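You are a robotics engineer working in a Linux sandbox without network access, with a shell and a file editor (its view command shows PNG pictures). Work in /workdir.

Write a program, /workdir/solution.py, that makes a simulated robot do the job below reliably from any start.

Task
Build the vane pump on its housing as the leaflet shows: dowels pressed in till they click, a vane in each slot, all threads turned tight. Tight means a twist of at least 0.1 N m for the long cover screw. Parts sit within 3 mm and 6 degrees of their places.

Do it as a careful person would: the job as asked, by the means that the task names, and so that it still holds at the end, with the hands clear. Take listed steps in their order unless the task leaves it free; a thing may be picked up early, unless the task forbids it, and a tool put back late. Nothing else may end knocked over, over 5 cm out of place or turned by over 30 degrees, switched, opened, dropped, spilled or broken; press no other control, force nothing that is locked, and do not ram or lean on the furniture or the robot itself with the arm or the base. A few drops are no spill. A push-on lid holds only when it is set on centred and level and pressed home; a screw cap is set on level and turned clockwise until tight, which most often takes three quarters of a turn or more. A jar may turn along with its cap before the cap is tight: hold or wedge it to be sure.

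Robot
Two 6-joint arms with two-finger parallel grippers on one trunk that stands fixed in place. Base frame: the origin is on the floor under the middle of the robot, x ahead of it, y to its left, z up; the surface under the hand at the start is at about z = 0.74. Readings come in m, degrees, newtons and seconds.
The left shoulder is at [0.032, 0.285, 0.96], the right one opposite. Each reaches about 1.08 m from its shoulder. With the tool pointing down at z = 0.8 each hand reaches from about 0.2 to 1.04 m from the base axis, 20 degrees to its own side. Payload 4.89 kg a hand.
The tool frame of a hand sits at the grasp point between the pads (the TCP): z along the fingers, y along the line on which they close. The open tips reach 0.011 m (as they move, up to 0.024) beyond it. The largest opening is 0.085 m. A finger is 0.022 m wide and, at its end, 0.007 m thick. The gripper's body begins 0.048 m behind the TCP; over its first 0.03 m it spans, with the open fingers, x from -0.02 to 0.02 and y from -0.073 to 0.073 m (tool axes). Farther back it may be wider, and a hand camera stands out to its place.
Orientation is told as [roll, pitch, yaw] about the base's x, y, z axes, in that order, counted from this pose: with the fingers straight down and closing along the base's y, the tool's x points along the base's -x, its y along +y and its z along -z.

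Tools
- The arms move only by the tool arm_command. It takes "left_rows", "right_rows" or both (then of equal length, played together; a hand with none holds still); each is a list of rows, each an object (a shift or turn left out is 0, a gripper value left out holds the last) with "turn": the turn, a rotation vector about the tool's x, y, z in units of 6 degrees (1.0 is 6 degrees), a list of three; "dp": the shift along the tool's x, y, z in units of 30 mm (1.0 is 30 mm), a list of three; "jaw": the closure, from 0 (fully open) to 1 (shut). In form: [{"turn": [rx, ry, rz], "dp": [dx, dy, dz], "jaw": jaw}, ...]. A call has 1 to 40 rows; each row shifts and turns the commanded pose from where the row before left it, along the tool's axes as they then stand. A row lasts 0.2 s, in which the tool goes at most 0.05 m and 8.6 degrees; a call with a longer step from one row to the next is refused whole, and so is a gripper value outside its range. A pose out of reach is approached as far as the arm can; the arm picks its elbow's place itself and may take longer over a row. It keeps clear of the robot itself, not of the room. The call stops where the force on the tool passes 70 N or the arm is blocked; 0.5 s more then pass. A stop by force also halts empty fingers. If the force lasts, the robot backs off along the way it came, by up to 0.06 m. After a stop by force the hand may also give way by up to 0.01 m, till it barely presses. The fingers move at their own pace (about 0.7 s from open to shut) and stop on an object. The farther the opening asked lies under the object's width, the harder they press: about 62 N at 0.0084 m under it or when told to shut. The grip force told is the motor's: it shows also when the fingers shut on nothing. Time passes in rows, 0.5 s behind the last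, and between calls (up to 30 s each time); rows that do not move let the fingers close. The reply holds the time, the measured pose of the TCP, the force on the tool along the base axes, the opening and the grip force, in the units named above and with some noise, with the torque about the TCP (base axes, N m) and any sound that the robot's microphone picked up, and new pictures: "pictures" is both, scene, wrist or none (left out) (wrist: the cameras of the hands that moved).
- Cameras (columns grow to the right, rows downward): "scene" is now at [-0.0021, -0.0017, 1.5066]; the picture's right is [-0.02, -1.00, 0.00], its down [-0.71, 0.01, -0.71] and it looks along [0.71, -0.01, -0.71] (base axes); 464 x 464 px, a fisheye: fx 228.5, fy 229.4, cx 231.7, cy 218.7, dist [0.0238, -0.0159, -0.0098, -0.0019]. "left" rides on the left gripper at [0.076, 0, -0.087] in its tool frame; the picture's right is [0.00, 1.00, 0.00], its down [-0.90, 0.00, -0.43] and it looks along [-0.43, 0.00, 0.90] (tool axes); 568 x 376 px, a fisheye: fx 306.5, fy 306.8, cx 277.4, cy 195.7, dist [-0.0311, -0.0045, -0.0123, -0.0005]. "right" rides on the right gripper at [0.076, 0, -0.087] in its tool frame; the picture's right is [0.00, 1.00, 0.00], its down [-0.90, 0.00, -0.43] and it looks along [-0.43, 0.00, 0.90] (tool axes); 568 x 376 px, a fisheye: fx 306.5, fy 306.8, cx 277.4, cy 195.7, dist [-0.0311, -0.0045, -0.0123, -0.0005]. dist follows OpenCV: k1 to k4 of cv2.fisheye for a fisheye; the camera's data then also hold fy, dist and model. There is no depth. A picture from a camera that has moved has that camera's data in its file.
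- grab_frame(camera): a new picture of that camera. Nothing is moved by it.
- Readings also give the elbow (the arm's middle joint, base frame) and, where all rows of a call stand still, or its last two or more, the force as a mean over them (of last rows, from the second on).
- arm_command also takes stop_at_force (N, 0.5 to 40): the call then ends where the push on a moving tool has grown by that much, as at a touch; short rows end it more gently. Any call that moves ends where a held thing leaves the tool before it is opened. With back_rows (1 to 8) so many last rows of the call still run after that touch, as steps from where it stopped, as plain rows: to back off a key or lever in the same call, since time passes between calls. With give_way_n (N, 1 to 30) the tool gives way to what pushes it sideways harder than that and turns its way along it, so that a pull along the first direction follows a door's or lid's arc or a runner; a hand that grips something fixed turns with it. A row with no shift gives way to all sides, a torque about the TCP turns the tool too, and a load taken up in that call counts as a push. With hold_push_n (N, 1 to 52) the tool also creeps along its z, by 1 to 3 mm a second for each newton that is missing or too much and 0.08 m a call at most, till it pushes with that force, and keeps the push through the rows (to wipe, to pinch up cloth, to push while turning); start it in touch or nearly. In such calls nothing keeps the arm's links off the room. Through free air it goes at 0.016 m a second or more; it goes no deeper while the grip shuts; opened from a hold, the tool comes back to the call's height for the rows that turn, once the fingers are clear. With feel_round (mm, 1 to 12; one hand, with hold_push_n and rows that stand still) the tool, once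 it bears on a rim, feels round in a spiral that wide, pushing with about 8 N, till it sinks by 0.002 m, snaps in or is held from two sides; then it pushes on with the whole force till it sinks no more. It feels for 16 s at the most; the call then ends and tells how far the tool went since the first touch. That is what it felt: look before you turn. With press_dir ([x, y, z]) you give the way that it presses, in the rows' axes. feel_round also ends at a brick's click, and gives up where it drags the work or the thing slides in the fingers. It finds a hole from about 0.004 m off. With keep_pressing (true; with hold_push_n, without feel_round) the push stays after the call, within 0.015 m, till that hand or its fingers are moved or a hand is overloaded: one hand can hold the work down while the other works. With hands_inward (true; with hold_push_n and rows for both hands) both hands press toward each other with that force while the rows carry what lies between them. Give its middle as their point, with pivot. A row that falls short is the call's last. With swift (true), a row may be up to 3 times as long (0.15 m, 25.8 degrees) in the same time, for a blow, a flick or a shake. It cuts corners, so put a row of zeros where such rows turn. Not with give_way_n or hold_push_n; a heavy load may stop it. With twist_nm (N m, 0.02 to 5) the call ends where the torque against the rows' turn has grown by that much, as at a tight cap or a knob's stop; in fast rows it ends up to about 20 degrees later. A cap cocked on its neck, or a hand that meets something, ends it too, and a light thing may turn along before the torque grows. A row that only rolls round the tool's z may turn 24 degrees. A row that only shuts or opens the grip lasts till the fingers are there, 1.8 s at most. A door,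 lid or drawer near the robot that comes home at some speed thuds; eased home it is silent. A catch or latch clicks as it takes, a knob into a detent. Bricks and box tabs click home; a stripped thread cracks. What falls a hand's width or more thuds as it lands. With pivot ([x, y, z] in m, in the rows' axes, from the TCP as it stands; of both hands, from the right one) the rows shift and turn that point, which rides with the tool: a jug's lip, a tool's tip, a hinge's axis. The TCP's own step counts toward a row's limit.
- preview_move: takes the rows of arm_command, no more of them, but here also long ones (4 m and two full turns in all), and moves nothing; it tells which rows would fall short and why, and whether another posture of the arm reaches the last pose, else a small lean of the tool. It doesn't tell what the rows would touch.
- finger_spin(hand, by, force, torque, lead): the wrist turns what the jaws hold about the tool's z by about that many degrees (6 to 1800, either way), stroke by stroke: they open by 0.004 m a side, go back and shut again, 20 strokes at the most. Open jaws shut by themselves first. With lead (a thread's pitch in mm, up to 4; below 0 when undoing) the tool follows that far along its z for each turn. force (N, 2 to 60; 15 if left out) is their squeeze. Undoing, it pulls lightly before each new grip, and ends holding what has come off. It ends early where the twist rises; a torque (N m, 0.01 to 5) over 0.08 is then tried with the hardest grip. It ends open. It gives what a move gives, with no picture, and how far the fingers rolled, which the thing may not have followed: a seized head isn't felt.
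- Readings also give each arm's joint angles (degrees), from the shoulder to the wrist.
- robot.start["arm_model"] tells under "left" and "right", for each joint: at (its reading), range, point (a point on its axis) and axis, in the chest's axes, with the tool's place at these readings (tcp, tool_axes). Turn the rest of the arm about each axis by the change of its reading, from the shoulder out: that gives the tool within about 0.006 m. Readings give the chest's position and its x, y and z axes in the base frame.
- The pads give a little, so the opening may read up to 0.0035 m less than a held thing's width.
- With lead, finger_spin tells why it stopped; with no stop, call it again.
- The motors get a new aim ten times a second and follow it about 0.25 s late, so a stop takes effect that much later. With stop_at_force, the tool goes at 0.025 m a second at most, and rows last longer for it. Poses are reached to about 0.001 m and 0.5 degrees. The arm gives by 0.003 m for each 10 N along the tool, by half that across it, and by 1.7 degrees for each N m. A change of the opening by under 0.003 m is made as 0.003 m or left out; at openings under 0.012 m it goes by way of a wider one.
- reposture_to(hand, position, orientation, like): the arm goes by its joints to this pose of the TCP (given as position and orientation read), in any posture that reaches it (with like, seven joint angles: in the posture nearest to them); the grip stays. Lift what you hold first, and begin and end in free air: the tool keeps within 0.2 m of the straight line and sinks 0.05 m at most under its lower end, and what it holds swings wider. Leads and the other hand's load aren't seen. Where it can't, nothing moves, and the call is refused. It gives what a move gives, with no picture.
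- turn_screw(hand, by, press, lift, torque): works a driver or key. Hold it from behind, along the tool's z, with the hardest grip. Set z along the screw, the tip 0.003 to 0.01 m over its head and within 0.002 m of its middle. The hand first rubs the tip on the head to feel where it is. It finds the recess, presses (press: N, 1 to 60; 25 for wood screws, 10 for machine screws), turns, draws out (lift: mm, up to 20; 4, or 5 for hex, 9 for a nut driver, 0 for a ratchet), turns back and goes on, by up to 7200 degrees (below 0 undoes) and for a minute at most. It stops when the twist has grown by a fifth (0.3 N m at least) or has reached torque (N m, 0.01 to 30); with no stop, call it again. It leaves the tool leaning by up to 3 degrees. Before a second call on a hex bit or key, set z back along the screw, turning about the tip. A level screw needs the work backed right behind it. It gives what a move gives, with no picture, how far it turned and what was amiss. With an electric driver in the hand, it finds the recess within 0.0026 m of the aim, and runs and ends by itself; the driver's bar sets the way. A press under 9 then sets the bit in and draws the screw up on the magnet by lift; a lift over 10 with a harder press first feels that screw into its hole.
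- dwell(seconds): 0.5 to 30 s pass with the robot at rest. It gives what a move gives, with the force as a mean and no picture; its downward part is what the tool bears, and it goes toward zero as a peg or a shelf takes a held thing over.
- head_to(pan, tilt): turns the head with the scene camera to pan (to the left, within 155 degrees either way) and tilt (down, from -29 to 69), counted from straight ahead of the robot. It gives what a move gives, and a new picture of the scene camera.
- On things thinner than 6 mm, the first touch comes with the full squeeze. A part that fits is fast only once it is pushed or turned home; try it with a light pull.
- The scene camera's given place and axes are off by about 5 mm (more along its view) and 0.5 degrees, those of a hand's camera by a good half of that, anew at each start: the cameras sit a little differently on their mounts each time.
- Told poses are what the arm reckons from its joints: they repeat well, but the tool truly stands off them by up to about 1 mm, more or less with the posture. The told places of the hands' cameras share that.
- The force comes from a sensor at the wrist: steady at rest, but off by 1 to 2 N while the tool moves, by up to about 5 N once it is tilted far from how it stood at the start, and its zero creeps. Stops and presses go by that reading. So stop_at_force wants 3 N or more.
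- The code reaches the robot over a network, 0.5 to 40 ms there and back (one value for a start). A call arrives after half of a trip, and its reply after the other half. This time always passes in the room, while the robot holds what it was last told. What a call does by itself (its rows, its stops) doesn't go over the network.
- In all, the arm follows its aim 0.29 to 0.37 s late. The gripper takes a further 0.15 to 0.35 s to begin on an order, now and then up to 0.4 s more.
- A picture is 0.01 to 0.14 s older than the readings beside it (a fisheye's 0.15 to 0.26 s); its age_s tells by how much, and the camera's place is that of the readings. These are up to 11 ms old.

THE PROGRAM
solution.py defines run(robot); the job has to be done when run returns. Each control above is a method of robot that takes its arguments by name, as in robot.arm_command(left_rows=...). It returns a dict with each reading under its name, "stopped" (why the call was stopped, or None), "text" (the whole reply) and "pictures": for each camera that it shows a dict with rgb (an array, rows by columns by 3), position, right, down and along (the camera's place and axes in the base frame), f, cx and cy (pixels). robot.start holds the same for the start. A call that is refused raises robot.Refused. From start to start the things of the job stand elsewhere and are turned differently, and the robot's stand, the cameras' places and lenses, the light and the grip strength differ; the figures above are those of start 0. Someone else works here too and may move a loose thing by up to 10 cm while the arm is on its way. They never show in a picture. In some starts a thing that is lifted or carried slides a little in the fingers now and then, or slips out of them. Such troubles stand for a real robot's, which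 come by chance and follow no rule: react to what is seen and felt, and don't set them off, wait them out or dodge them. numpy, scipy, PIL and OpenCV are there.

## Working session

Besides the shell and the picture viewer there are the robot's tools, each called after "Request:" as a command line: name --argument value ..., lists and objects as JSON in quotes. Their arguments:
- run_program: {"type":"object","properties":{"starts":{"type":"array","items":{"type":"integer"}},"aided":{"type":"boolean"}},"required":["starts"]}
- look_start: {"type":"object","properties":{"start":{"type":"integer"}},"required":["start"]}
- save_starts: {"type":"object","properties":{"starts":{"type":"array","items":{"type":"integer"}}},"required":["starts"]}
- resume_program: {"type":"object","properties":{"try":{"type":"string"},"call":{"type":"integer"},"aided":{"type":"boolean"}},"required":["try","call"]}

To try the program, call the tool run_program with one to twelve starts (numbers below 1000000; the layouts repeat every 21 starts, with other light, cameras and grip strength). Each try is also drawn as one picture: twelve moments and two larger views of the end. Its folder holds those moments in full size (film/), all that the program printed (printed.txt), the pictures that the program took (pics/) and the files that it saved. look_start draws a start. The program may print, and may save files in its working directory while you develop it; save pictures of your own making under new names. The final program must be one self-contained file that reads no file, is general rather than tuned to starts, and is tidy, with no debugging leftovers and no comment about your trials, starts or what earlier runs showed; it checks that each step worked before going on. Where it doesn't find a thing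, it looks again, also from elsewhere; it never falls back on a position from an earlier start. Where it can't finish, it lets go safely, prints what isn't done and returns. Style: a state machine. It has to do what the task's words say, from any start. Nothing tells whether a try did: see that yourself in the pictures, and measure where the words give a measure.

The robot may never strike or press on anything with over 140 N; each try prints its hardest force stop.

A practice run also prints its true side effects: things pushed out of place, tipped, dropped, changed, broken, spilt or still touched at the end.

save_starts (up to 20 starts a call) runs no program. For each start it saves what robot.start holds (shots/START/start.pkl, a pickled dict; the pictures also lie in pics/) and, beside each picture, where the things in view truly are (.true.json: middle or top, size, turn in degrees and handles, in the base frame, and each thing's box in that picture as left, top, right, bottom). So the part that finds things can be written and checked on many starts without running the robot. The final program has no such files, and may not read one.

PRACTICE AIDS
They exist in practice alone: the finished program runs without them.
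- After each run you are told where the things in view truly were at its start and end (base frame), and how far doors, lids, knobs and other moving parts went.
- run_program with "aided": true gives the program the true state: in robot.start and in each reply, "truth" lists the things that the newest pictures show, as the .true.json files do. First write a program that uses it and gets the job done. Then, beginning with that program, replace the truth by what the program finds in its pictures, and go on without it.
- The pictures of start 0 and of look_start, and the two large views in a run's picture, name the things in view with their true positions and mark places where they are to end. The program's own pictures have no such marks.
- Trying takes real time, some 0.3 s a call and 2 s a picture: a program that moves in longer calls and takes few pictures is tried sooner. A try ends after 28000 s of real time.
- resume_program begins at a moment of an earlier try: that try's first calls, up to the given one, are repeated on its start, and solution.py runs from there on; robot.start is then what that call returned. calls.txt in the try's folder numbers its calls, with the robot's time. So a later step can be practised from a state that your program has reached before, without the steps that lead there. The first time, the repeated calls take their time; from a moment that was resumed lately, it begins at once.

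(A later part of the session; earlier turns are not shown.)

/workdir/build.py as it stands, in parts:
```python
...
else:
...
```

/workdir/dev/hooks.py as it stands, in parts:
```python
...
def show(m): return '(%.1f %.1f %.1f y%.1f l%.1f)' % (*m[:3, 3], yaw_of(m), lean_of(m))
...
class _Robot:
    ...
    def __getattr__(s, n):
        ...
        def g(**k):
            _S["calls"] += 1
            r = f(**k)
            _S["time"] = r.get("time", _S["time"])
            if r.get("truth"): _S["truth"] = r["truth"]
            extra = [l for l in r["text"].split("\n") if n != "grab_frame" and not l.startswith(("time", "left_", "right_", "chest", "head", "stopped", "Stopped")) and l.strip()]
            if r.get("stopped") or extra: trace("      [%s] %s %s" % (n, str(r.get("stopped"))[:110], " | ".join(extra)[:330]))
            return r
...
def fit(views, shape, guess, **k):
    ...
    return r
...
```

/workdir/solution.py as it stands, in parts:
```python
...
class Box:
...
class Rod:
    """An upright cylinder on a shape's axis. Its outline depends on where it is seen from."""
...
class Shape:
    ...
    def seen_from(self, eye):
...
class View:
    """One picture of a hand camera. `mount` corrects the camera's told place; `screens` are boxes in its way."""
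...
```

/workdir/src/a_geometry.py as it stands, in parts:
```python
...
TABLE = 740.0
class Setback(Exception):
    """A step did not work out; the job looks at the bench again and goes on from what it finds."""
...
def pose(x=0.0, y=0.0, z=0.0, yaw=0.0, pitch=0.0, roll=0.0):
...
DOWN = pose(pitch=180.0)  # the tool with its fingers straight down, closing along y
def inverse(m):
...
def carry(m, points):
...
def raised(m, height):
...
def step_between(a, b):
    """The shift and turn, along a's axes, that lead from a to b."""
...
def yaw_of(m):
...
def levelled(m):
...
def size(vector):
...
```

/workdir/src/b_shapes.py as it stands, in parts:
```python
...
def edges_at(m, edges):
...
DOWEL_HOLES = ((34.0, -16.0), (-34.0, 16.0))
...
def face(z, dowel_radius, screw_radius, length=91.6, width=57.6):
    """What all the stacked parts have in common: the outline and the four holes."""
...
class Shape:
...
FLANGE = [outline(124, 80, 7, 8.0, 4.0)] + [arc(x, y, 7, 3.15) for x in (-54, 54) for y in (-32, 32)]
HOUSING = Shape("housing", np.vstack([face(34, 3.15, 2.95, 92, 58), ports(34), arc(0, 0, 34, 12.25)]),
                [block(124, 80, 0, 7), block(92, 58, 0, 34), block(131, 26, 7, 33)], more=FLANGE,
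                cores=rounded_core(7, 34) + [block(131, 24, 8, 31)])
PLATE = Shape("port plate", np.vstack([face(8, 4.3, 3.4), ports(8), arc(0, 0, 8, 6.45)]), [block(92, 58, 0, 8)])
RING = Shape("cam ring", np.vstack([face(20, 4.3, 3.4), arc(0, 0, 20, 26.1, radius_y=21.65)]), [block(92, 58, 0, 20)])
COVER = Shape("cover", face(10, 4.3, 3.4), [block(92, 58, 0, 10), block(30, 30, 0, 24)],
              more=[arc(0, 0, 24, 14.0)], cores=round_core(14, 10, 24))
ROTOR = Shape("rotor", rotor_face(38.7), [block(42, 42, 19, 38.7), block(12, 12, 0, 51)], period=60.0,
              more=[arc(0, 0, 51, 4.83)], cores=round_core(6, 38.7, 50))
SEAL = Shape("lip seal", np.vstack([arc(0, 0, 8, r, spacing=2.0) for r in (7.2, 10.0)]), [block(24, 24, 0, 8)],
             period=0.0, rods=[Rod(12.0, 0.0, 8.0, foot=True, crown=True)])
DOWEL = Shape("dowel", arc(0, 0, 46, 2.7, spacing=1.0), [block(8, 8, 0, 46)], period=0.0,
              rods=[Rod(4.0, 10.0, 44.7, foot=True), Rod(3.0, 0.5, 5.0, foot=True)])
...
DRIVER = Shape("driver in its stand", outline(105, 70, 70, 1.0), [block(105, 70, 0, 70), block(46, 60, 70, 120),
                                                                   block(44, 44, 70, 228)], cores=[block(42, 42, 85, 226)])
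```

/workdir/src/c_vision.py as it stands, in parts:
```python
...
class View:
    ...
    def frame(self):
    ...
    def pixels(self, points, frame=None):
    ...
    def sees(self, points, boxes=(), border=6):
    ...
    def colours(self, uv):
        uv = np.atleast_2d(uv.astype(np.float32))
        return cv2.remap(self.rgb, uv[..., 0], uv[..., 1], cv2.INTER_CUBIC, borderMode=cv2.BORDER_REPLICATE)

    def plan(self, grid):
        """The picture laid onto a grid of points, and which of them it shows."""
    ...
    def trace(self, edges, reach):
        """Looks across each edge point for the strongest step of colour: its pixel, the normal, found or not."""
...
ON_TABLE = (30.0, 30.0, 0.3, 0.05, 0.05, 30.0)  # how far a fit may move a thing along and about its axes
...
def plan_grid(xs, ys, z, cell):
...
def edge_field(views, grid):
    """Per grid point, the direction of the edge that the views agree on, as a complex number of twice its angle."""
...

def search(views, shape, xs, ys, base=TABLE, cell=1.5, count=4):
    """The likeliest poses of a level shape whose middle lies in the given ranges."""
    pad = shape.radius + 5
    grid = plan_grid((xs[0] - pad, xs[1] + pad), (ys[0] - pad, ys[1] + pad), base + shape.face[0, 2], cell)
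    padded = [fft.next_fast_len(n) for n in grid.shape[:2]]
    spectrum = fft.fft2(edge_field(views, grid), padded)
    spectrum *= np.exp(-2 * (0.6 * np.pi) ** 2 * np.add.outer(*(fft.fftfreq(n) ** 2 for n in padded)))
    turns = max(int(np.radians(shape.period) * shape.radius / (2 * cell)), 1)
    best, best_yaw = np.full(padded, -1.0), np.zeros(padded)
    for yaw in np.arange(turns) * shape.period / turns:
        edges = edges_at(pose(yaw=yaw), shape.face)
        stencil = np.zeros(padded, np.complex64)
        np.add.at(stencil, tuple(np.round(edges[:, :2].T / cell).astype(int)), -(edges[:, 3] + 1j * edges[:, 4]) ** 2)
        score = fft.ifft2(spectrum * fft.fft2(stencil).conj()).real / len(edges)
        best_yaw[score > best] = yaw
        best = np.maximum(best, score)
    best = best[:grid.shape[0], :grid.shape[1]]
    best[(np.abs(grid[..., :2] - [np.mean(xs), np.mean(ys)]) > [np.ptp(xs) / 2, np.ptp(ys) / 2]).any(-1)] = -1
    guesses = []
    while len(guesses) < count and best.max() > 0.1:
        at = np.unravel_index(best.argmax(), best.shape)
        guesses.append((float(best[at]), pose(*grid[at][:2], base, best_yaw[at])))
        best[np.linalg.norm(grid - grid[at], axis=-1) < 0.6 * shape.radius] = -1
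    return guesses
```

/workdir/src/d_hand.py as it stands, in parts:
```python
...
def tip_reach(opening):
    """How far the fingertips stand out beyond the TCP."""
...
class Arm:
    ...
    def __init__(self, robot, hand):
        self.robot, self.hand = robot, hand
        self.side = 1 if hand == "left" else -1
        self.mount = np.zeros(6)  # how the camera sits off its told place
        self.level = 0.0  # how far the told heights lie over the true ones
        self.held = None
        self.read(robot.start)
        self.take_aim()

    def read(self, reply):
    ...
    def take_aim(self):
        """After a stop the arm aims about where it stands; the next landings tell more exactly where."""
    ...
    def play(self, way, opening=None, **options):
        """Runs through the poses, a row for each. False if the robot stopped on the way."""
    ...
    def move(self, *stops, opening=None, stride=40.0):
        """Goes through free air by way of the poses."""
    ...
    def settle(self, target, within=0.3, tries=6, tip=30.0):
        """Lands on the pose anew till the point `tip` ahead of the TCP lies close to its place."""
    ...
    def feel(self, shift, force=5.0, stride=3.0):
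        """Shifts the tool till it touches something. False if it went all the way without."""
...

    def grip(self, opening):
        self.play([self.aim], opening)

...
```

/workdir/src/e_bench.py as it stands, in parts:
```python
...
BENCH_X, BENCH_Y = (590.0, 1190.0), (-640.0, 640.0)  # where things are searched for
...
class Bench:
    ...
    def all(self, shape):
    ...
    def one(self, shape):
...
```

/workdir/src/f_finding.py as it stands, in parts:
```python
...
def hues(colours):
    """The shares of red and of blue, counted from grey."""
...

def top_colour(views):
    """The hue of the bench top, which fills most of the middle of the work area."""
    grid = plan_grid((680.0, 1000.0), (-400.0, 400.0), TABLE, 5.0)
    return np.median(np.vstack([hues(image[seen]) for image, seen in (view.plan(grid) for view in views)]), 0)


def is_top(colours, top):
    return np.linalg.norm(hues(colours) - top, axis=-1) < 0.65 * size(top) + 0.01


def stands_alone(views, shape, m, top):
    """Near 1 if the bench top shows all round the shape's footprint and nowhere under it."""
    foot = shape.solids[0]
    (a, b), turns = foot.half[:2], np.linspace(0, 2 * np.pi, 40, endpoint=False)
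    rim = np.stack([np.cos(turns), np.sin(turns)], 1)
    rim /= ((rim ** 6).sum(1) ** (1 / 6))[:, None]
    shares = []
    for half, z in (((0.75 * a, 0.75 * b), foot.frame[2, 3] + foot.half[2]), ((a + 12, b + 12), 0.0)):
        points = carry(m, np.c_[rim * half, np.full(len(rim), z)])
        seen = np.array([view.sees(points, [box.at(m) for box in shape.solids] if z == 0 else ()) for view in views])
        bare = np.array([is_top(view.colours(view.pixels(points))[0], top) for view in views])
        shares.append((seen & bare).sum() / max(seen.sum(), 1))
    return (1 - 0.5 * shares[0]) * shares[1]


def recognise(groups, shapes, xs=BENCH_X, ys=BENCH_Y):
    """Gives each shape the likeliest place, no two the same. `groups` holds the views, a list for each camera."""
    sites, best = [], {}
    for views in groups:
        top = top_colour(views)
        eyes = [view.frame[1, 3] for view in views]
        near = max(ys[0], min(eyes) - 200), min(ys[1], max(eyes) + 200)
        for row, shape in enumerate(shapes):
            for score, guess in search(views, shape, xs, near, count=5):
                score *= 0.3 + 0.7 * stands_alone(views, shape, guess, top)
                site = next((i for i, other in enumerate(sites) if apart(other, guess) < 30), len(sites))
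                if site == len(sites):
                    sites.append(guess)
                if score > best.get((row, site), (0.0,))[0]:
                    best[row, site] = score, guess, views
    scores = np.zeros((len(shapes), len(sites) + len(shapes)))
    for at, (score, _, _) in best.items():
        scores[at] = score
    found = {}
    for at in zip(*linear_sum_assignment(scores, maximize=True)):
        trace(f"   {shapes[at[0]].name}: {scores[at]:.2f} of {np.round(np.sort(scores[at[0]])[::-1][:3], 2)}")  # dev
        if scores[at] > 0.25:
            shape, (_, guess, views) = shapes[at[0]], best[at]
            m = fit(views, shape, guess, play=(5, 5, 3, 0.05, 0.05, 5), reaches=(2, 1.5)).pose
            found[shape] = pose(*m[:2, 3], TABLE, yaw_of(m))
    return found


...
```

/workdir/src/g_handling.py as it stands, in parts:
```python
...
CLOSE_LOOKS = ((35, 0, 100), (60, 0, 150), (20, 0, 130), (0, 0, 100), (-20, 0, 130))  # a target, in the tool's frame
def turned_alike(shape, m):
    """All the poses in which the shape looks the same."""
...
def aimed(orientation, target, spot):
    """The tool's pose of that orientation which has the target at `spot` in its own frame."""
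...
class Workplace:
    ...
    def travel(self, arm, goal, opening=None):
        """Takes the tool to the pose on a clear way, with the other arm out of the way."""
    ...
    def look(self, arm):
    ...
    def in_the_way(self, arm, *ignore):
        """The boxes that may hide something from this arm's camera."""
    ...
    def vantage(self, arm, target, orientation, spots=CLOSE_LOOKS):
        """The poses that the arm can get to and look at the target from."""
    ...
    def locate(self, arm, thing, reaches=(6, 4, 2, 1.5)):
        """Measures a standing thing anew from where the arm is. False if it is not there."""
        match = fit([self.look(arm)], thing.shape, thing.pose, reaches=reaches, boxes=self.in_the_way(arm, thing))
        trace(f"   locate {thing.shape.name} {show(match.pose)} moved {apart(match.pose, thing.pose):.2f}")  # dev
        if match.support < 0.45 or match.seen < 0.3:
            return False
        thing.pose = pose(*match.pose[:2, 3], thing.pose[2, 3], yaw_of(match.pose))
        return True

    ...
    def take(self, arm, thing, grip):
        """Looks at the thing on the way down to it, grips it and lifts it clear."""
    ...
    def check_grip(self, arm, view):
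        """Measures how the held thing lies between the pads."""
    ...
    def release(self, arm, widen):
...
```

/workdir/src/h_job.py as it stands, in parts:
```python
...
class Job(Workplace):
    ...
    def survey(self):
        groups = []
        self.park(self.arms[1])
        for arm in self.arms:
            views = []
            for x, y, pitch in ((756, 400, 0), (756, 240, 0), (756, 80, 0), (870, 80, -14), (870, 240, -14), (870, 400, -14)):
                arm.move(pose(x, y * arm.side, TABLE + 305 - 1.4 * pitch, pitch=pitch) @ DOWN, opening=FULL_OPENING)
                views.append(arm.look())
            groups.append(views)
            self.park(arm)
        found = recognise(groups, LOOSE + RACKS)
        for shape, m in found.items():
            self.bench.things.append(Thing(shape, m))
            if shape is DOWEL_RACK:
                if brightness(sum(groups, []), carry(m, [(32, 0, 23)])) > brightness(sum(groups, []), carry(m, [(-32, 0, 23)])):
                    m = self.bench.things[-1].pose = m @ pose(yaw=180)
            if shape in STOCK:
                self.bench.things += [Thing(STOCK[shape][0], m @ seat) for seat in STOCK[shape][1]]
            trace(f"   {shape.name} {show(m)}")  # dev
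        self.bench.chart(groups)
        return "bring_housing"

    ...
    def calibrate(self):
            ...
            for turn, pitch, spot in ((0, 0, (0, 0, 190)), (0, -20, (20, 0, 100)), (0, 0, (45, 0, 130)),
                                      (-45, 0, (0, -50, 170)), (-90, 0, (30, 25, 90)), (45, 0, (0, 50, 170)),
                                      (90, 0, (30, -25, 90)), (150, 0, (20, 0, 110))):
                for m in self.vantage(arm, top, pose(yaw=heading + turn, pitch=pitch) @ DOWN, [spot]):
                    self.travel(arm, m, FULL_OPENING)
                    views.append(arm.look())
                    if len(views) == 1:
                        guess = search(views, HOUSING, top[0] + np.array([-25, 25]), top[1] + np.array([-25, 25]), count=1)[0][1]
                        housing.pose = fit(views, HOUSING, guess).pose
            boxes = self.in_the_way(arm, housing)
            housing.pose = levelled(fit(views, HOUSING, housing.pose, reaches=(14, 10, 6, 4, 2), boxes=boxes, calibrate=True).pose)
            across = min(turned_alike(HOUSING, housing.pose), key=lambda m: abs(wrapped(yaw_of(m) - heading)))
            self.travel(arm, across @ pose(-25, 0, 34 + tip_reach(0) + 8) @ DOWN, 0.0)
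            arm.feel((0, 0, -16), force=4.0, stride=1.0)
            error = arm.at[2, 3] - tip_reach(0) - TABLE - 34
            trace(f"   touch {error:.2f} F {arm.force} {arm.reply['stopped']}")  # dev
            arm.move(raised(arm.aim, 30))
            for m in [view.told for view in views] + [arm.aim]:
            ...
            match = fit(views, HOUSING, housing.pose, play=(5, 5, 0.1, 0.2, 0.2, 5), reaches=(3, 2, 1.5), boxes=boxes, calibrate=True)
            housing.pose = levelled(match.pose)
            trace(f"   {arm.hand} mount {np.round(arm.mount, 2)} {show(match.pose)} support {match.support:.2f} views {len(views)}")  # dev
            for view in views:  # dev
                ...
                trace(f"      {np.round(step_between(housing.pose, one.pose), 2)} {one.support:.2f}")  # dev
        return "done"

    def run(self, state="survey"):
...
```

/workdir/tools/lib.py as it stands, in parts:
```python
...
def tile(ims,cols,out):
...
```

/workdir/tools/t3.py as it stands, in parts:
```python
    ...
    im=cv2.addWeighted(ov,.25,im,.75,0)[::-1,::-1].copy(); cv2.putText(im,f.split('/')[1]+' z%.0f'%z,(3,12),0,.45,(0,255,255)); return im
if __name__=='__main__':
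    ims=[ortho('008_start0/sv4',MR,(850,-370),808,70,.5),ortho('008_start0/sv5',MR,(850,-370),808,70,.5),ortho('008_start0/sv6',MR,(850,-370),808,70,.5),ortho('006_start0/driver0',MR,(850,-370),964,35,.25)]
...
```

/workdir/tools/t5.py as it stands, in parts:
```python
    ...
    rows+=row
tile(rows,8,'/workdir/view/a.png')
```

```bash
cd /workdir/src; python - <<'EOF'
s=open('f_finding.py').read()
a=s.index("def top_colour"); b=s.index("def recognise")
s=s[:a]+'''def top_colour(views):
    """The colour of the bench top, which fills most of the middle of the work area."""
    grid = plan_grid((680.0, 1000.0), (-400.0, 400.0), TABLE, 5.0)
    return np.median(np.vstack([image[seen] for image, seen in (view.plan(grid) for view in views)]), 0)


def is_top(colours, top):
    alike = np.linalg.norm(hues(colours) - hues(top), axis=-1) < 0.7 * size(hues(top)) + 0.01
    return alike & (colours.sum(-1) > 0.5 * top.sum())


def stands_alone(views, shape, m, top):
    """Near 1 if the bench top shows all round the shape's footprint and nowhere under it."""
    foot = shape.solids[0]
    (a, b), turns = foot.half[:2], np.linspace(0, 2 * np.pi, 40, endpoint=False)
    rim = np.stack([np.cos(turns), np.sin(turns)], 1)
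    rim /= ((rim ** 6).sum(1) ** (1 / 6))[:, None]
    shares = []
    for half, z in (((0.75 * a, 0.75 * b), foot.frame[2, 3] + foot.half[2]), ((a + 16, b + 16), 0.0)):
        points = carry(m, np.c_[rim * half, np.full(len(rim), z)])
        seen = np.array([view.sees(points, [box.at(m) for box in shape.solids] if z == 0 else ()) for view in views])
        bare = np.array([is_top(view.colours(view.pixels(points))[0], top) for view in views]) & seen
        shares.append((bare.any(0) if z == 0 else bare.sum(0) > seen.sum(0) / 2).sum() / max(seen.any(0).sum(), 1))
    return (1 - 0.5 * shares[0]) * shares[1]


def find_driver(views):
    """The driver's body is the one thing over the bench that is far bluer than the top."""
    blue = max(2 * hues(top_colour(views))[1], 0.11)
    votes = 0.0
    for height in (160, 185, 210):
        grid = plan_grid(BENCH_X, BENCH_Y, TABLE + height, 4.0)
        for image, seen in (view.plan(grid) for view in views):
            votes = votes + seen * np.where((hues(image)[..., 1] > blue) & (image.mean(-1) > 45), 1.0, -1.0)
    votes = cv2.blur(votes, (11, 11))
    x, y, _ = grid[np.unravel_index(votes.argmax(), votes.shape)]
    stands = search(views, DRIVER, (x - 15, x + 15), (y - 15, y + 15), count=1) if votes.max() > 2 else []
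    trace(f"   driver votes {votes.max():.1f} at {x:.0f} {y:.0f} {[round(s[0], 2) for s in stands]}")  # dev
    return stands[0][1] if stands else None


'''+s[b:]
open('f_finding.py','w').write(s)
s=open('c_vision.py').read()
a=s.index("def search(")
s=s[:a]+'''def search(views, shape, xs, ys, base=TABLE, cell=1.5, count=4):
    """The likeliest poses of a level shape whose middle lies in the given ranges, each with its score."""
    pad = shape.radius + 5
    planes = []
    for z in np.unique(shape.edges[:, 2]):
        grid = plan_grid((xs[0] - pad, xs[1] + pad), (ys[0] - pad, ys[1] + pad), base + z, cell)
        padded = [fft.next_fast_len(n) for n in grid.shape[:2]]
        blur = np.exp(-2 * (0.6 * np.pi) ** 2 * np.add.outer(*(fft.fftfreq(n) ** 2 for n in padded)), dtype=np.float32)
        planes.append((shape.edges[shape.edges[:, 2] == z], blur * fft.fft2(edge_field(views, grid), padded)))
    turns = max(int(np.radians(shape.period) * shape.radius / (2 * cell)), 1)
    best, best_yaw = np.full(padded, -1.0), np.zeros(padded)
    for yaw in np.arange(turns) * shape.period / turns:
        product = 0
        for edges, spectrum in planes:
            edges = edges_at(pose(yaw=yaw), edges)
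            stencil = np.zeros(padded, np.complex64)
            np.add.at(stencil, tuple(np.round(edges[:, :2].T / cell).astype(int)), -(edges[:, 3] + 1j * edges[:, 4]) ** 2)
            product = product + spectrum * fft.fft2(stencil).conj()
        score = fft.ifft2(product).real / len(shape.edges)
        best_yaw[score > best] = yaw
        best = np.maximum(best, score)
    best = best[:grid.shape[0], :grid.shape[1]]
    best[(np.abs(grid[..., :2] - [np.mean(xs), np.mean(ys)]) > [np.ptp(xs) / 2, np.ptp(ys) / 2]).any(-1)] = -1
    guesses = []
    while len(guesses) < count and best.max() > 0.1:
        at = np.unravel_index(best.argmax(), best.shape)
        guesses.append((float(best[at]), pose(*grid[at][:2], base, best_yaw[at])))
        best[np.linalg.norm(grid - grid[at], axis=-1) < 0.6 * shape.radius] = -1
    return guesses
'''
s=s.replace("        return cv2.remap(self.rgb, uv[..., 0], uv[..., 1], cv2.INTER_CUBIC, borderMode=cv2.BORDER_REPLICATE)","        return cv2.remap(self.rgb, uv[..., 0], uv[..., 1], cv2.INTER_CUBIC, borderMode=cv2.BORDER_REPLICATE).clip(0)")
open('c_vision.py','w').write(s)
s=open('h_job.py').read()
s=s.replace('''        for shape, m in found.items():''','''        found[DRIVER] = find_driver(sum(groups, []))
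        for shape, m in found.items():''')
open('h_job.py','w').write(s)
EOF
cd ../tools; sed -i 's/^    print(s,.%.0fs/    D=find_driver(vs); print("   ",L.pop(),"err",np.round(D[:2,3]-T["screw rack"][:2,3]-(-20,-120)),yaw_of(D))\n&/' t7.py;  python t7.py 0 1 2 3 4 5 & python t7.py 6 7 8 9 10 11; wait
```

```text
       driver votes 8.5 at 854 -372 [0.39] err [-3. -1.] 0.0
0 13s err [3, 6, 6, 2, 5, 6, 6, 4, 4]  .56[.56 .31 .22]  .74[.74 .33 .33]  .69[.69 .51 .45]  .72[.72 .38 .3 ]  .59[.59 .15 .12]  .57[.57 .53 .46]  .71[.71 .44 .25]  .81[.81 .37 .35]  .80[.8  .41 .39]
       driver votes 4.5 at 850 -416 [0.43] err [-4.  3.] 0.0
1 13s err [6, 1, 1, 7, 1, 5, 0, 5, 4]  .57[.57 .28 .23]  .79[.79 .42 .4 ]  .81[.81 .62 .49]  .79[.79 .4  .39]  .62[.62 .07 .07]  .76[.76 .67 .52]  .89[.89 .41 .38]  .81[.81 .37 .37]  .79[.79 .47 .36]
       driver votes 8.4 at 858 -320 [0.39] err [ 1. -2.] 0.0
2 12s err [0, 4, 2, 1, 0, 3, 2, 3, 3]  .41[.41 .24 .22]  .57[.57 .47 .42]  .58[.64 .58 .52]  .53[.53 .45 .37]  .32[.32 .14 .07]  .78[.78 .53 .48]  .58[.58 .44 .3 ]  .86[.86 .33 .32]  .84[.84 .44 .36]
       driver votes 8.5 at 858 -368 [0.39] err [-0.  1.] 0.0
3 13s err [1, 4, 5, 5, 4, 1, 4, 1, 1]  .54[.54 .2  .17]  .66[.66 .39 .36]  .63[.63 .56 .38]  .62[.62 .39 .34]  .49[.49 .17 .15]  .66[.66 .46 .36]  .55[.55 .4  .25]  .81[.81 .37 .36]  .78[.78 .4  .4 ]
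       driver votes 8.1 at 854 -320 [0.4] err [-3.  1.] 0.0
4 13s err [4, 1, 4, 5, 3, 3, 3, 0, 0]  .60[.6  .27 .26]  .82[.82 .4  .4 ]  .84[.84 .6  .46]  .79[.79 .49 .42]  .51[.51 .07 .06]  .73[.73 .69 .47]  .85[.85 .48 .37]  .82[.82 .36 .36]  .82[.82 .43 .27]
       driver votes 2.4 at 910 -476 [0.33] err [-3.  2.] 177.1875
5 13s err [6, 5, 6, 5, 5, 5, 5, 4, 4]  .61[.61 .31 .22]  .76[.76 .4  .39]  .61[.61 .46 .36]  .71[.71 .43 .43]  .58[.58 .23 .12]  .59[.59 .59 .38]  .68[.68 .44 .41]  .75[.75 .43 .39]  .61[.61 .56 .56]
       driver votes 4.2 at 906 -424 [0.39] err [-4. -3.] 0.0
6 12s err [5, 4, 0, 3, 4, 5, 2, 6, 5]  .46[.46 .22 .2 ]  .79[.79 .39 .37]  .40[.54 .5  .4 ]  .52[.52 .45 .29]  .64[.64 .23 .17]  .67[.67 .54 .33]  .53[.53 .44 .37]  .80[.8  .34 .31]  .74[.74 .41 .41]
       driver votes 2.3 at 906 -468 [0.32] err [-1.  3.] 0.0
7 13s err [3, 3, 2, 2, 3, 1, 2, 1, 1]  .63[.63 .23 .2 ]  .79[.79 .42 .4 ]  .82[.82 .53 .39]  .82[.82 .39 .36]  .33[.33 .17 .06]  .53[.67 .53 .39]  .89[.89 .38 .36]  .62[.62 .41 .37]  .59[.59 .42 .38]
       driver votes 2.7 at 858 -480 [0.47] err [-0. -3.] 0.0
8 13s err [1, 3, 3, 1, 3, 2, 3, 2, 2]  .55[.55 .33 .24]  .84[.84 .4  .37]  .67[.67 .64 .46]  .85[.85 .48 .35]  .54[.54 .17 .07]  .77[.77 .5  .49]  .76[.76 .45 .33]  .86[.86 .33 .33]  .82[.82 .45 .4 ]
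       driver votes 2.4 at 910 -480 [0.41] err [-1.  1.] 0.0
9 13s err [1, 0, 0, 2, 1, 2, 1, 2, 0]  .57[.57 .26 .25]  .77[.77 .4  .37]  .82[.82 .6  .49]  .76[.76 .48 .39]  .39[.39 .17 .13]  .73[.73 .67 .5 ]  .80[.8  .48 .37]  .83[.83 .44 .4 ]  .78[.78 .44 .38]
       driver votes 2.3 at 906 -476 [0.52] err [-4.  1.] 0.0
10 13s err [1, 2, 1, 3, 2, 2, 2, 1, 1]  .48[.48 .2  .19]  .76[.76 .39 .38]  .66[.66 .65 .34]  .56[.56 .39 .35]  .49[.49 .24 .07]  .73[.73 .49 .34]  .72[.72 .44 .34]  .73[.73 .35 .35]  .74[.74 .45 .43]
       driver votes 2.5 at 854 -480 [0.55] err [-4. -2.] 0.0
11 13s err [5, 2, 3, 6, 6, 5, 3, 5, 5]  .49[.49 .29 .21]  .81[.81 .39 .34]  .72[.72 .61 .42]  .72[.72 .47 .36]  .52[.52 .19 .17]  .72[.72 .61 .47]  .77[.77 .44 .42]  .74[.74 .38 .36]  .75[.75 .46 .42]
```

```bash
cd /workdir; sed -i 's/if votes.max() > 2 else/if votes.max() > 1.2 else/' src/f_finding.py; ./build.py dev
```

```text
(no output)
```

Request:
run_program --starts '[0]' --aided true

```text
start 0: the program ran to its end; ended at 52 s after 29 calls; force stops 0; side effects: none; picture: runs/009_start0/film.png
truly, at the start (base frame, m): vane pump housing middle [0.76, -0.256, 0.757], turned -158.0 degrees; lip seal middle [0.979, 0.449, 0.744], turned 163.0 degrees; bronze port plate middle [0.737, 0.361, 0.744], turned -107.0 degrees; cam ring middle [0.747, -0.01, 0.75], turned -33.0 degrees; slotted rotor middle [0.715, 0.138, 0.765], turned 98.0 degrees; carbon vane middle [0.84, -0.08, 0.754], turned 0.0 degrees; carbon vane middle [0.84, -0.12, 0.754], turned 0.0 degrees; carbon vane middle [0.84, -0.16, 0.754], turned 0.0 degrees; carbon vane middle [0.88, -0.08, 0.754], turned 0.0 degrees; carbon vane middle [0.88, -0.12, 0.754], turned 0.0 degrees; carbon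 vane middle [0.88, -0.16, 0.754], turned 0.0 degrees; vane pump cover middle [0.838, 0.147, 0.752], turned -127.0 degrees; stepped dowel middle [0.87, 0.358, 0.776], turned -90.0 degrees; stepped dowel middle [0.87, 0.324, 0.776], turned -90.0 degrees; long cover screw middle [0.87, -0.23, 0.768], turned -90.0 degrees; long cover screw middle [0.87, -0.27, 0.768], turned -90.0 degrees
truly, at the end (base frame, m): vane pump housing middle [0.76, -0.256, 0.757], turned -158.0 degrees; lip seal middle [0.979, 0.449, 0.744], turned 163.0 degrees; bronze port plate middle [0.737, 0.361, 0.744], turned -107.0 degrees; cam ring middle [0.747, -0.01, 0.75], turned -33.0 degrees; slotted rotor middle [0.715, 0.138, 0.765], turned 98.0 degrees; carbon vane middle [0.84, -0.08, 0.754], turned 0.0 degrees; carbon vane middle [0.84, -0.12, 0.754], turned 0.0 degrees; carbon vane middle [0.84, -0.16, 0.754], turned 0.0 degrees; carbon vane middle [0.88, -0.08, 0.754], turned 0.0 degrees; carbon vane middle [0.88, -0.12, 0.754], turned 0.0 degrees; carbon vane middle [0.88, -0.16, 0.754], turned 0.0 degrees; vane pump cover middle [0.838, 0.147, 0.752], turned -127.0 degrees; stepped dowel middle [0.87, 0.358, 0.776], turned -90.0 degrees; stepped dowel middle [0.87, 0.324, 0.776], turned -90.0 degrees; long cover screw middle [0.87, -0.23, 0.768], turned -90.0 degrees; long cover screw middle [0.87, -0.27, 0.768], turned -90.0 degrees
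_command] None left joints allow a turn about the tool's z of: [160.0, -180.0]
  14       [arm_command] None left joints allow a turn about the tool's z of: [150.0, -190.0]
  15       [arm_command] None right joints allow a turn about the tool's z of: [180.0, -160.0]
  17       [arm_command] None right joints allow a turn about the tool's z of: [170.0, -180.0]
  19       [arm_command] None right joints allow a turn about the tool's z of: [150.0, -190.0]
  21       [arm_command] None right joints allow a turn about the tool's z of: [160.0, -190.0]
  23       [arm_command] None right joints allow a turn about the tool's z of: [170.0, -170.0]
  25       [arm_command] None right joints allow a turn about the tool's z of: [180.0, -160.0]
  27       [arm_command] None right joints allow a turn about the tool's z of: [190.0, -150.0]
  27    housing: 0.54 of [0.54 0.27 0.21]
  27    lip seal: 0.70 of [0.7  0.34 0.33]
  27    port plate: 0.64 of [0.64 0.62 0.42]
  27    cam ring: 0.76 of [0.76 0.32 0.28]
  27    rotor: 0.53 of [0.53 0.09 0.09]
  27    cover: 0.64 of [0.64 0.49 0.47]
  27    dowel rack: 0.79 of [0.79 0.38 0.25]
  27    vane rack: 0.81 of [0.81 0.36 0.31]
  27    screw rack: 0.77 of [0.77 0.35 0.34]
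  27    driver votes 8.9 at 854 -368 [0.45]
  27    housing (756.2 -256.4 740.0 y22.1 l0.0)
  27    lip seal (980.7 442.4 740.0 y-0.0 l0.0)
  27    port plate (738.4 355.2 740.0 y73.4 l0.0)
  27    cam ring (748.8 -16.6 740.0 y147.7 l0.0)
  27    rotor (717.2 131.6 740.0 y37.5 l0.0)
  27    cover (840.1 140.5 740.0 y53.6 l0.0)
  27    dowel rack (872.1 364.4 740.0 y90.2 l0.0)
  27    vane rack (854.5 -120.9 740.0 y90.1 l0.0)
  27    screw rack (865.1 -250.4 740.0 y90.3 l0.0)
  27    driver in its stand (847.3 -370.2 740.0 y0.0 l0.0)
  27 == bring_housing  t=28 cpu=20
  28       [arm_command] None right joints allow a turn about the tool's z of: [190.0, -150.0]
  29       fit#9 housing sup 0.28 seen 0.92
  29    locate housing (759.2 -257.1 740.1 y22.1 l0.0) moved 3.04
Traceback (most recent call last):
  File "solution.py", line 1118, in run
    job.__init__(robot); job.run()
                         ~~~~~~~^^
  File "solution.py", line 1056, in run
    state = getattr(self, state)()
  File "solution.py", line 1013, in bring_housing
    self.take(arm, housing, grip)
    ~~~~~~~~~^^^^^^^^^^^^^^^^^^^^
  File "solution.py", line 922, in take
    raise Setback(f"the {thing.shape.name} is not where it was")
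<run_path>.Setback: the housing is not where it was
```

```bash
cd /workdir/src; python - <<'EOF'
s=open('d_hand.py').read()
s=s.replace('''        self.held = None
''','''        self.calibrated = False
        self.held = None
''',1)
s=s.replace('''    def grip(self, opening):''','''    def press(self, force, rows=8, feel_round=None):
        """Pushes straight down with that force; with `feel_round`, it first feels for the hole."""
        options = {"feel_round": feel_round} if feel_round else {}
        self.play([self.aim] * rows, hold_push_n=force, press_dir=(-self.aim[2, :3]).tolist(), **options)
        self.take_aim()

    def grip(self, opening):''')
open('d_hand.py','w').write(s)
s=open('g_handling.py').read()
s=s.replace('''        match = fit([self.look(arm)], thing.shape, thing.pose, reaches=reaches, boxes=self.in_the_way(arm, thing))''','''        play = ON_TABLE if arm.calibrated else (30.0, 30.0, 5.0, 0.5, 0.5, 30.0)
        match = fit([self.look(arm)], thing.shape, thing.pose, play=play, reaches=reaches, boxes=self.in_the_way(arm, thing))''')
open('g_handling.py','w').write(s)
s=open('h_job.py').read()
s=s.replace('''fit(views, HOUSING, guess).pose''','''fit(views, HOUSING, guess, play=(9, 9, 0.1, 0.05, 0.05, 9)).pose''')
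s=s.replace('''            housing.pose = levelled(match.pose)
''','''            housing.pose, arm.calibrated = levelled(match.pose), True
''')
s=s.replace('''        return "done"
''','''        return "seal"

    # ------------------------------------------------------------------------------------------ the pump so far

    def built(self, shape=None):
        return [thing for thing in self.bench.things if thing.place is not None and shape in (None, thing.shape)]

    def spare(self, shape):
        return next(thing for thing in self.bench.all(shape) if thing.place is None)

    def measure_stack(self, arm, view, reaches=(6, 4, 2, 1.5)):
        housing = self.bench.one(HOUSING)
        layers = [thing for thing in self.built() if thing.shape in (PLATE, RING, COVER)]
        shape = HOUSING
        if layers:
            shape = Shape("stack", edges_at(layers[-1].place, layers[-1].shape.edges), HOUSING.solids, more=FLANGE, cores=HOUSING.cores)
        match = fit([view], shape, housing.pose, reaches=reaches, boxes=self.in_the_way(arm, housing))
        trace(f"   stack {np.round(step_between(housing.pose, match.pose), 2)}")  # dev
        if match.support < 0.4 or match.seen < 0.3:
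            return False
        housing.pose = pose(*match.pose[:2, 3], TABLE, yaw_of(match.pose))
        for thing in self.built():
            thing.pose = housing.pose @ thing.place
        return True

    def sight_stack(self, arm, orientation):
        housing = self.bench.one(HOUSING)
        height = max([34.0] + [thing.place[2, 3] + thing.shape.face[0, 2] for thing in self.built() if thing.shape in (PLATE, RING, COVER)])
        wide = arm.held and arm.held.shape.radius > 30
        for m in self.vantage(arm, carry(housing.pose, (0, 0, height)), orientation, CLOSE_LOOKS[1:] if wide else CLOSE_LOOKS):
            self.travel(arm, m)
            view = self.look(arm)
            if self.measure_stack(arm, view):
                return view
        raise Setback("the pump is not where it was")

    def bring(self, thing, places, entry, lift=0.0):
        """Takes the thing and holds it just over the one of the places that suits the arm."""
        housing = self.bench.one(HOUSING)
        arm, grip, goal = self.plan(thing, [raised(m, lift) for place in places for m in turned_alike(thing.shape, housing.pose @ place)])
        place = inverse(housing.pose) @ raised(goal, -lift)
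        trace(f"   plan {arm.hand} take {show(thing.pose @ grip @ DOWN)} put {show(goal @ grip @ DOWN)}")  # dev
        self.take(arm, thing, grip)
        self.check_grip(arm, self.look(arm))
        self.check_grip(arm, self.sight_stack(arm, goal @ grip))
        self.travel(arm, raised(housing.pose @ place, entry + 12) @ thing.grip)
        self.check_grip(arm, self.look(arm))
        arm.settle(raised(housing.pose @ place, entry + 3) @ thing.grip)
        return arm, place

    def over(self, arm, place):
        """How far the held thing still is over its place."""
        step = step_between(self.bench.one(HOUSING).pose @ place, arm.at @ inverse(arm.held.grip))
        trace(f"   over {np.round(step, 2)} F {arm.force} T {arm.reply[arm.hand + '_wrist_torque']} open {arm.opening:.1f}")  # dev
        return step[2]

    def leave(self, arm, place, widen=8.0):
        thing = arm.held
        self.release(arm, widen)
        thing.place, thing.pose = place, self.bench.one(HOUSING).pose @ place
        arm.move(raised(arm.aim, 45), stride=15.0)

    def seal(self):
        seal = self.spare(SEAL)
        arm, place = self.bring(seal, [pose(0, 0, 26)], 8.0, lift=6.0)
        arm.feel((0, 0, -8), stride=1.0)
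        self.over(arm, place)
        self.leave(arm, place)
        self.sight_stack(arm, arm.aim)
        top = carry(seal.pose, (0, 0, 8))
        self.travel(arm, aimed(pose(yaw=yaw_of(arm.aim @ DOWN)) @ DOWN, top, (0, 0, tip_reach(0) + 12)), 0.0)
        arm.feel((0, 0, -15), stride=1.0)
        trace(f"   tips over top {arm.at[2, 3] - tip_reach(0) - top[2]:.2f} {arm.force}")  # dev
        arm.press(48)
        trace(f"   tips over top {arm.at[2, 3] - tip_reach(0) - top[2]:.2f} {arm.force}")  # dev
        arm.move(raised(arm.aim, 40))
        self.sight_stack(arm, arm.aim)
        return "dowel"

    def dowel(self):
        x, y = DOWEL_HOLES[len(self.built(DOWEL))]
        arm, place = self.bring(self.spare(DOWEL), [pose(x, y, 24)], 10.0)
        arm.feel((0, 0, -15), stride=1.0)
        self.over(arm, place)
        arm.press(48)
        self.over(arm, place)
        self.leave(arm, place)
        return "dowel" if len(self.built(DOWEL)) < 2 else "plate"

    def layer(self, shape, height):
        arm, place = self.bring(self.spare(shape), [pose(0, 0, height)], 70.0 - height if shape is not COVER else 12.0)
        arm.feel((0, 0, -self.over(arm, place) - 3), force=8.0, stride=2.0)
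        self.over(arm, place)
        self.leave(arm, place)

    def plate(self):
        self.layer(PLATE, 34.0)
        return "ring"

    def ring(self):
        self.layer(RING, 42.0)
        return "rotor"

    def rotor(self):
        arm, place = self.bring(self.spare(ROTOR), [pose(0, 0, 23)], 20.0)
        arm.feel((0, 0, -self.over(arm, place) - 3), force=8.0, stride=2.0)
        self.over(arm, place)
        self.leave(arm, place)
        self.sight_stack(arm, arm.aim)
        return "done"
''')
open('h_job.py','w').write(s)
s=open('../dev/hooks.py').read()
s=s.replace('''and l.strip()]''','''and l.strip() and "joints allow" not in l]''')
open('../dev/hooks.py','w').write(s)
EOF
cd ..; ./build.py dev runs/009_start0/snap_0027_bring_housing.pkl; sed -i 's/job.__dict__.update(U(\(.*\)).load())/&\n            for a in job.arms: a.__dict__.setdefault("calibrated", False)/' dev/hooks.py;  ./build.py dev runs/009_start0/snap_0027_bring_housing.pkl; sed -n 25,29p runs/009_start0/calls.txt
```

```text
resume: try 009_start0 call 27
resume: try 009_start0 call 27
25 24.8 s arm_command
26 24.8 s grab_frame
27 27.5 s arm_command
28 51.9 s arm_command
29 51.9 s grab_frame
```

Request:
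resume_program --try "009_start0" --call 27 --aided true

```text
start 0: the program ran to its end; ended at 119 s after 54 calls; force stops 0; side effects: none; picture: runs/010_start0/film.png
truly, at the start (base frame, m): vane pump housing middle [0.76, -0.256, 0.757], turned -158.0 degrees; lip seal middle [0.979, 0.449, 0.744], turned 163.0 degrees; bronze port plate middle [0.737, 0.361, 0.744], turned -107.0 degrees; cam ring middle [0.747, -0.01, 0.75], turned -33.0 degrees; slotted rotor middle [0.715, 0.138, 0.765], turned 98.0 degrees; carbon vane middle [0.84, -0.08, 0.754], turned 0.0 degrees; carbon vane middle [0.84, -0.12, 0.754], turned 0.0 degrees; carbon vane middle [0.84, -0.16, 0.754], turned 0.0 degrees; carbon vane middle [0.88, -0.08, 0.754], turned 0.0 degrees; carbon vane middle [0.88, -0.12, 0.754], turned 0.0 degrees; carbon vane middle [0.88, -0.16, 0.754], turned 0.0 degrees; vane pump cover middle [0.838, 0.147, 0.752], turned -127.0 degrees; stepped dowel middle [0.87, 0.358, 0.776], turned -90.0 degrees; stepped dowel middle [0.87, 0.324, 0.776], turned -90.0 degrees; long cover screw middle [0.87, -0.23, 0.768], turned -90.0 degrees; long cover screw middle [0.87, -0.27, 0.768], turned -90.0 degrees
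truly, at the end (base frame, m): vane pump housing middle [0.703, -0.122, 0.757], turned 150.0 degrees; lip seal middle [0.979, 0.449, 0.744], turned 163.0 degrees; bronze port plate middle [0.737, 0.361, 0.744], turned -107.0 degrees; cam ring middle [0.747, -0.01, 0.75], turned -33.0 degrees; slotted rotor middle [0.715, 0.138, 0.765], turned 98.0 degrees; carbon vane middle [0.84, -0.08, 0.754], turned 0.0 degrees; carbon vane middle [0.84, -0.12, 0.754], turned 0.0 degrees; carbon vane middle [0.84, -0.16, 0.754], turned 0.0 degrees; carbon vane middle [0.88, -0.08, 0.754], turned 0.0 degrees; carbon vane middle [0.88, -0.12, 0.754], turned 0.0 degrees; vane pump cover middle [0.838, 0.147, 0.752], turned -127.0 degrees; stepped dowel middle [0.87, 0.358, 0.776], turned -90.0 degrees; stepped dowel middle [0.87, 0.324, 0.776], turned -90.0 degrees; long cover screw middle [0.87, -0.23, 0.768], turned -90.0 degrees; cam rings carton middle [1.21, 0.49, 0.785], turned -93.0 degrees; electric cross screwdriver middle [0.85, -0.371, 0.899], turned 0.0 degrees
truly, parts that move: way bar (green end pushed in: it drives in; red: o slides from -5 (shut) to 5 (open) mm: 5 at the start, 5 to 5 on the way, 5 at the end; electric cross screwdriver shaft turns from 0 (shut) to 360 (open) degrees: 0 at the start, 0 to 0 on the way, 0 at the end
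.95
  59       [-0.09 -0.11 -0.14  0.    0.01  0.1 ] 0.72
  59       fit#10 housing sup 0.86 seen 0.96
  59       [ 0.45  0.06  0.05 -0.   -0.01 -0.05] 0.86
  59       fit#11 housing sup 0.83 seen 0.90
  59       [-0.2  -0.06 -0.14  0.01 -0.01 -0.14] 0.83
  59       fit#12 housing sup 0.71 seen 0.96
  59       [ 0.12  0.03 -0.02  0.01 -0.01 -0.06] 0.71
  62       fit#13 housing sup 0.57 seen 0.97
  78       [arm_command] stopped in row 13 (left hand): the force on the tool changed by as much as was asked; the commanded pose now l 
  78    touch -0.33 F [ 0.1 -0.3  0.5] stopped in row 13 (left hand): the force on the tool changed by as much as was asked; the commanded pose now lies on the row's line, as far along as the tool got
  79    left mount [ 1.67  0.11 -3.61  0.18  0.5   0.59] (702.0 -122.6 739.9 y149.8 l0.1) support 0.75 views 8
  79       fit#16 housing sup 0.73 seen 0.97
  79       [ 0.1  -0.18 -0.03 -0.    0.    0.08] 0.73
  79       fit#17 housing sup 0.86 seen 0.90
  79       [ 0.13 -0.3  -0.42 -0.   -0.01  0.17] 0.86
  79       fit#18 housing sup 0.79 seen 0.97
  79       [ 0.08 -0.42 -0.15 -0.    0.    0.05] 0.79
  79       fit#19 housing sup 0.91 seen 0.90
  79       [-0.05  0.1  -0.   -0.    0.    0.1 ] 0.91
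  79       fit#20 housing sup 0.83 seen 0.95
  79       [0.04 0.03 0.2  0.01 0.   0.1 ] 0.83
  79       fit#21 housing sup 0.87 seen 0.90
  79       [-0.32  0.19 -0.02  0.   -0.   -0.03] 0.87
  79       fit#22 housing sup 0.82 seen 0.95
  79       [-0.07 -0.18 -0.07 -0.   -0.01 -0.04] 0.82
  79       fit#23 housing sup 0.76 seen 0.95
  79       [-0.13  0.02  0.04  0.01 -0.01 -0.12] 0.76
  79 == seal  t=114 cpu=5
  79    plan left take (978.2 442.4 767.9 y-0.0 l6.0) put (699.8 -121.3 799.8 y-30.2 l6.0)
  81       fit#24 lip seal sup 0.24 seen 1.00
  81    locate lip seal (978.3 445.9 740.0 y-0.0 l0.0) moved 4.31
Traceback (most recent call last):
  File "solution.py", line 1234, in run
    job.run(RESUME[1])
    ~~~~~~~^^^^^^^^^^^
  File "solution.py", line 1173, in run
    state = getattr(self, state)()
  File "solution.py", line 1123, in seal
    arm, place = self.bring(seal, [pose(0, 0, 26)], 8.0, lift=6.0)
                 ~~~~~~~~~~^^^^^^^^^^^^^^^^^^^^^^^^^^^^^^^^^^^^^^^
  File "solution.py", line 1101, in bring
    self.take(arm, thing, grip)
    ~~~~~~~~~^^^^^^^^^^^^^^^^^^
  File "solution.py", line 930, in take
    raise Setback(f"the {thing.shape.name} is not where it was")
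<run_path>.Setback: the lip seal is not where it was
```

```bash
cd /workdir; cat > tools/dbg.py <<'EOF'
"""dbg.py run i j k ... [S=4] [W=280] : overlays fits"""
from lib import *
import json,os
def getpic(run,call):
    while True:
        fs=[f for h in('left','right') for f in glob.glob('/workdir/runs/%s/pics/%03d_%s.png'%(run,call,h))]
        if fs: break
        raise Exception('no pic %s %d'%(run,call))
    p=json.load(open(fs[0][:-4]+'.json')); p['rgb']=cv2.imread(fs[0])[:,:,::-1].copy(); p['dist']=np.array(p['dist']); return p
def offset(run):
    import re
    m=re.search(r'RESUME=\((\d+)',open('/workdir/runs/%s/solution.py'%run).read()); return int(m[1]) if m else 0
def load(run,i,F=None):
    f=(F or pickle.load(open('/workdir/runs/%s/fits.pkl'%run,'rb')))[i]; vs=[]
    for d in f['views']:
        v=View(getpic(run,d['call']-offset(run)),d['mount'],0,[Box(*b) for b in d['screens']]); v.told=d['told']; vs.append(v)
    s=f['shape']; sh=Shape(s['name'],s['face'],[Box(*b) for b in s['solids']],s['period'],s['more'],[Rod(**r) for r in s['rods']],[Box(*b) for b in s['cores']])
    k=dict(f['k'])
    if 'boxes' in k: k['boxes']=[Box(*b) for b in k['boxes']]
    return f,vs,sh,k
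def pair(v,sh,m,boxes,S,W,label='',dots=True):
    im=cv2.resize((255*(v.rgb.clip(0,255)/255)**0.75).astype(np.uint8)[:,:,::-1],None,fx=S,fy=S,interpolation=cv2.INTER_CUBIC)
    P=carry(m,sh.seen_from(carry(inverse(m),v.frame[:3,3]))[:,:3]); ok=v.sees(P,[c.at(m) for c in sh.cores]+list(boxes)); q=v.pixels(P)
    if dots:
      for p,o in zip(q,ok):
        if o: cv2.circle(im,tuple(np.round(((p+.5)*S-.5)*16).astype(int)),12,(0,0,255) if sh.name!='lip seal' else (0,255,0),-1,cv2.LINE_AA,4)
    c=q.mean(0)*S; x0=int(np.clip(c[0]-W/2,0,im.shape[1]-W)); y0=int(np.clip(c[1]-W/2,0,im.shape[0]-W))
    im=im[y0:y0+W,x0:x0+W][::-1,::-1].copy(); cv2.putText(im,label,(3,12),0,.45,(0,255,255)); return im
if __name__=='__main__':
    o=dict(S='0',W='280',C='4',D='1'); o.update(a.split('=') for a in sys.argv[2:] if '=' in a); ims=[]
    for a in sys.argv[2:]:
        if '=' in a: continue
        run=sys.argv[1]
        if ':' in a: run,a=a.split(':')
        run=os.path.basename(glob.glob('/workdir/runs/%s*'%run)[0])
        f,vs,sh,k=load(run,int(a)); v=vs[-1]; W=int(o['W'])
        q=v.pixels(carry(f['pose'],sh.seen_from(np.array([99,0,99.]))[:,:3])); S=float(o['S']) or float(np.clip(W/1.25/np.ptp(q,axis=0).max(),W/376,6))
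        ims.append(pair(v,sh,f['pose'],k.get('boxes',()),S,W,'%s %s %.2f'%(a,sh.name,f['support']),o['D']=='1'))
    tile(ims,min(int(o['C']),len(ims)),'/workdir/view/a.png')
EOF
head -32 runs/010_start0/printed.txt | cut -c1-150; ls runs/010_start0/pics | tail -4; cd tools; python dbg.py 010 24 0 13 17
```

```text
  27 == bring_housing  t=0 cpu=0
  29       fit#0 housing sup 0.81 seen 0.92
  29    locate housing (757.9 -257.5 743.0 y22.1 l0.2) moved 2.02
  31       fit#1 housing sup 0.81 seen 0.86
  31    locate housing (758.7 -257.4 742.6 y22.1 l0.4) moved 0.81
  33    settle 1 miss 0.42 [ 0.34 -0.3   0.52  0.   -0.1   0.08]
  35    gripped housing opening 58.0 off [ 0.34 -0.   -0.08  0.   -0.1   0.  ] F [-0.8  2.4  2.6]
  38       [arm_command] stopped in row 11 (right hand): the force on the tool changed by as much as was asked; the commanded pose now  
  40 == calibrate  t=49 cpu=3
  42       fit#2 housing sup 0.64 seen 0.96
  58       [arm_command] stopped in row 12 (right hand): the force on the tool changed by as much as was asked; the commanded pose now  
  58    touch -0.13 F [-0.3  0.5  1.1] stopped in row 12 (right hand): the force on the tool changed by as much as was asked; the commanded pose now l
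  59    right mount [ 0.49 -1.27  3.39 -0.38 -0.05 -0.05] (701.7 -122.6 740.0 y150.2 l0.1) support 0.72 views 8
  59       fit#5 housing sup 0.75 seen 0.96
  59       [ 0.07  0.4  -0.01 -0.    0.   -0.05] 0.75
  59       fit#6 housing sup 0.92 seen 0.84
  59       [-0.84 -0.7  -0.53 -0.   -0.    0.08] 0.92
  59       fit#7 housing sup 0.77 seen 0.96
  59       [-0.01 -0.06 -0.08 -0.   -0.   -0.  ] 0.77
  59       fit#8 housing sup 0.80 seen 0.95
  59       [-0.08  0.2  -0.08 -0.    0.    0.08] 0.80
  59       fit#9 housing sup 0.72 seen 0.95
  59       [-0.09 -0.11 -0.14  0.    0.01  0.1 ] 0.72
  59       fit#10 housing sup 0.86 seen 0.96
  59       [ 0.45  0.06  0.05 -0.   -0.01 -0.05] 0.86
  59       fit#11 housing sup 0.83 seen 0.90
  59       [-0.2  -0.06 -0.14  0.01 -0.01 -0.14] 0.83
  59       fit#12 housing sup 0.71 seen 0.96
  59       [ 0.12  0.03 -0.02  0.01 -0.01 -0.06] 0.71
  62       fit#13 housing sup 0.57 seen 0.97
  78       [arm_command] stopped in row 13 (left hand): the force on the tool changed by as much as was asked; the commanded pose now l 
  78    touch -0.33 F [ 0.1 -0.3  0.5] stopped in row 13 (left hand): the force on the tool changed by as much as was asked; the commanded pose now li
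092_left.json
092_left.png
099_left.json
099_left.pngTraceback (most recent call last):
  File "/workdir/tools/dbg.py", line 36, in <module>
    f,vs,sh,k=load(run,int(a)); v=vs[-1]; W=int(o['W'])
              ~~~~^^^^^^^^^^^^
  File "/workdir/tools/dbg.py", line 16, in load
    v=View(getpic(run,d['call']-offset(run)),d['mount'],0,[Box(*b) for b in d['screens']]); v.told=d['told']; vs.append(v)
           ~~~~~~^^^^^^^^^^^^^^^^^^^^^^^^^^^
  File "/workdir/tools/dbg.py", line 8, in getpic
    raise Exception('no pic %s %d'%(run,call))
Exception: no pic 010_start0 54
```

```bash
cd /workdir/tools; python - <<'EOF'
s=open('dbg.py').read()
a=s.index("def getpic"); b=s.index("def offset")
s=s[:a]+'''_J={}
def getpic(run,told):
    if run not in _J: _J[run]=[(f,json.load(open(f))) for f in sorted(glob.glob('/workdir/runs/%s/pics/*t.json'%run)) if 'true' not in f]
    f,p=min(_J[run],key=lambda e: size(np.array(e[1]['position'][:2])*1000-told[:2,3])+0.05*abs(e[1]['position'][2]*1000-told[2,3])+100*size(np.array(e[1]['right'])-told[:3,0]))
    p=dict(p); p['rgb']=cv2.imread(f[:-5]+'.png')[:,:,::-1].copy(); p['dist']=np.array(p['dist']); return p
'''+s[b:]
s=s.replace("d['call']-offset(run)","d['told']")
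open('dbg.py','w').write(s)
EOF
python dbg.py 010 24 0 13 17
```

```text
(no output)
```

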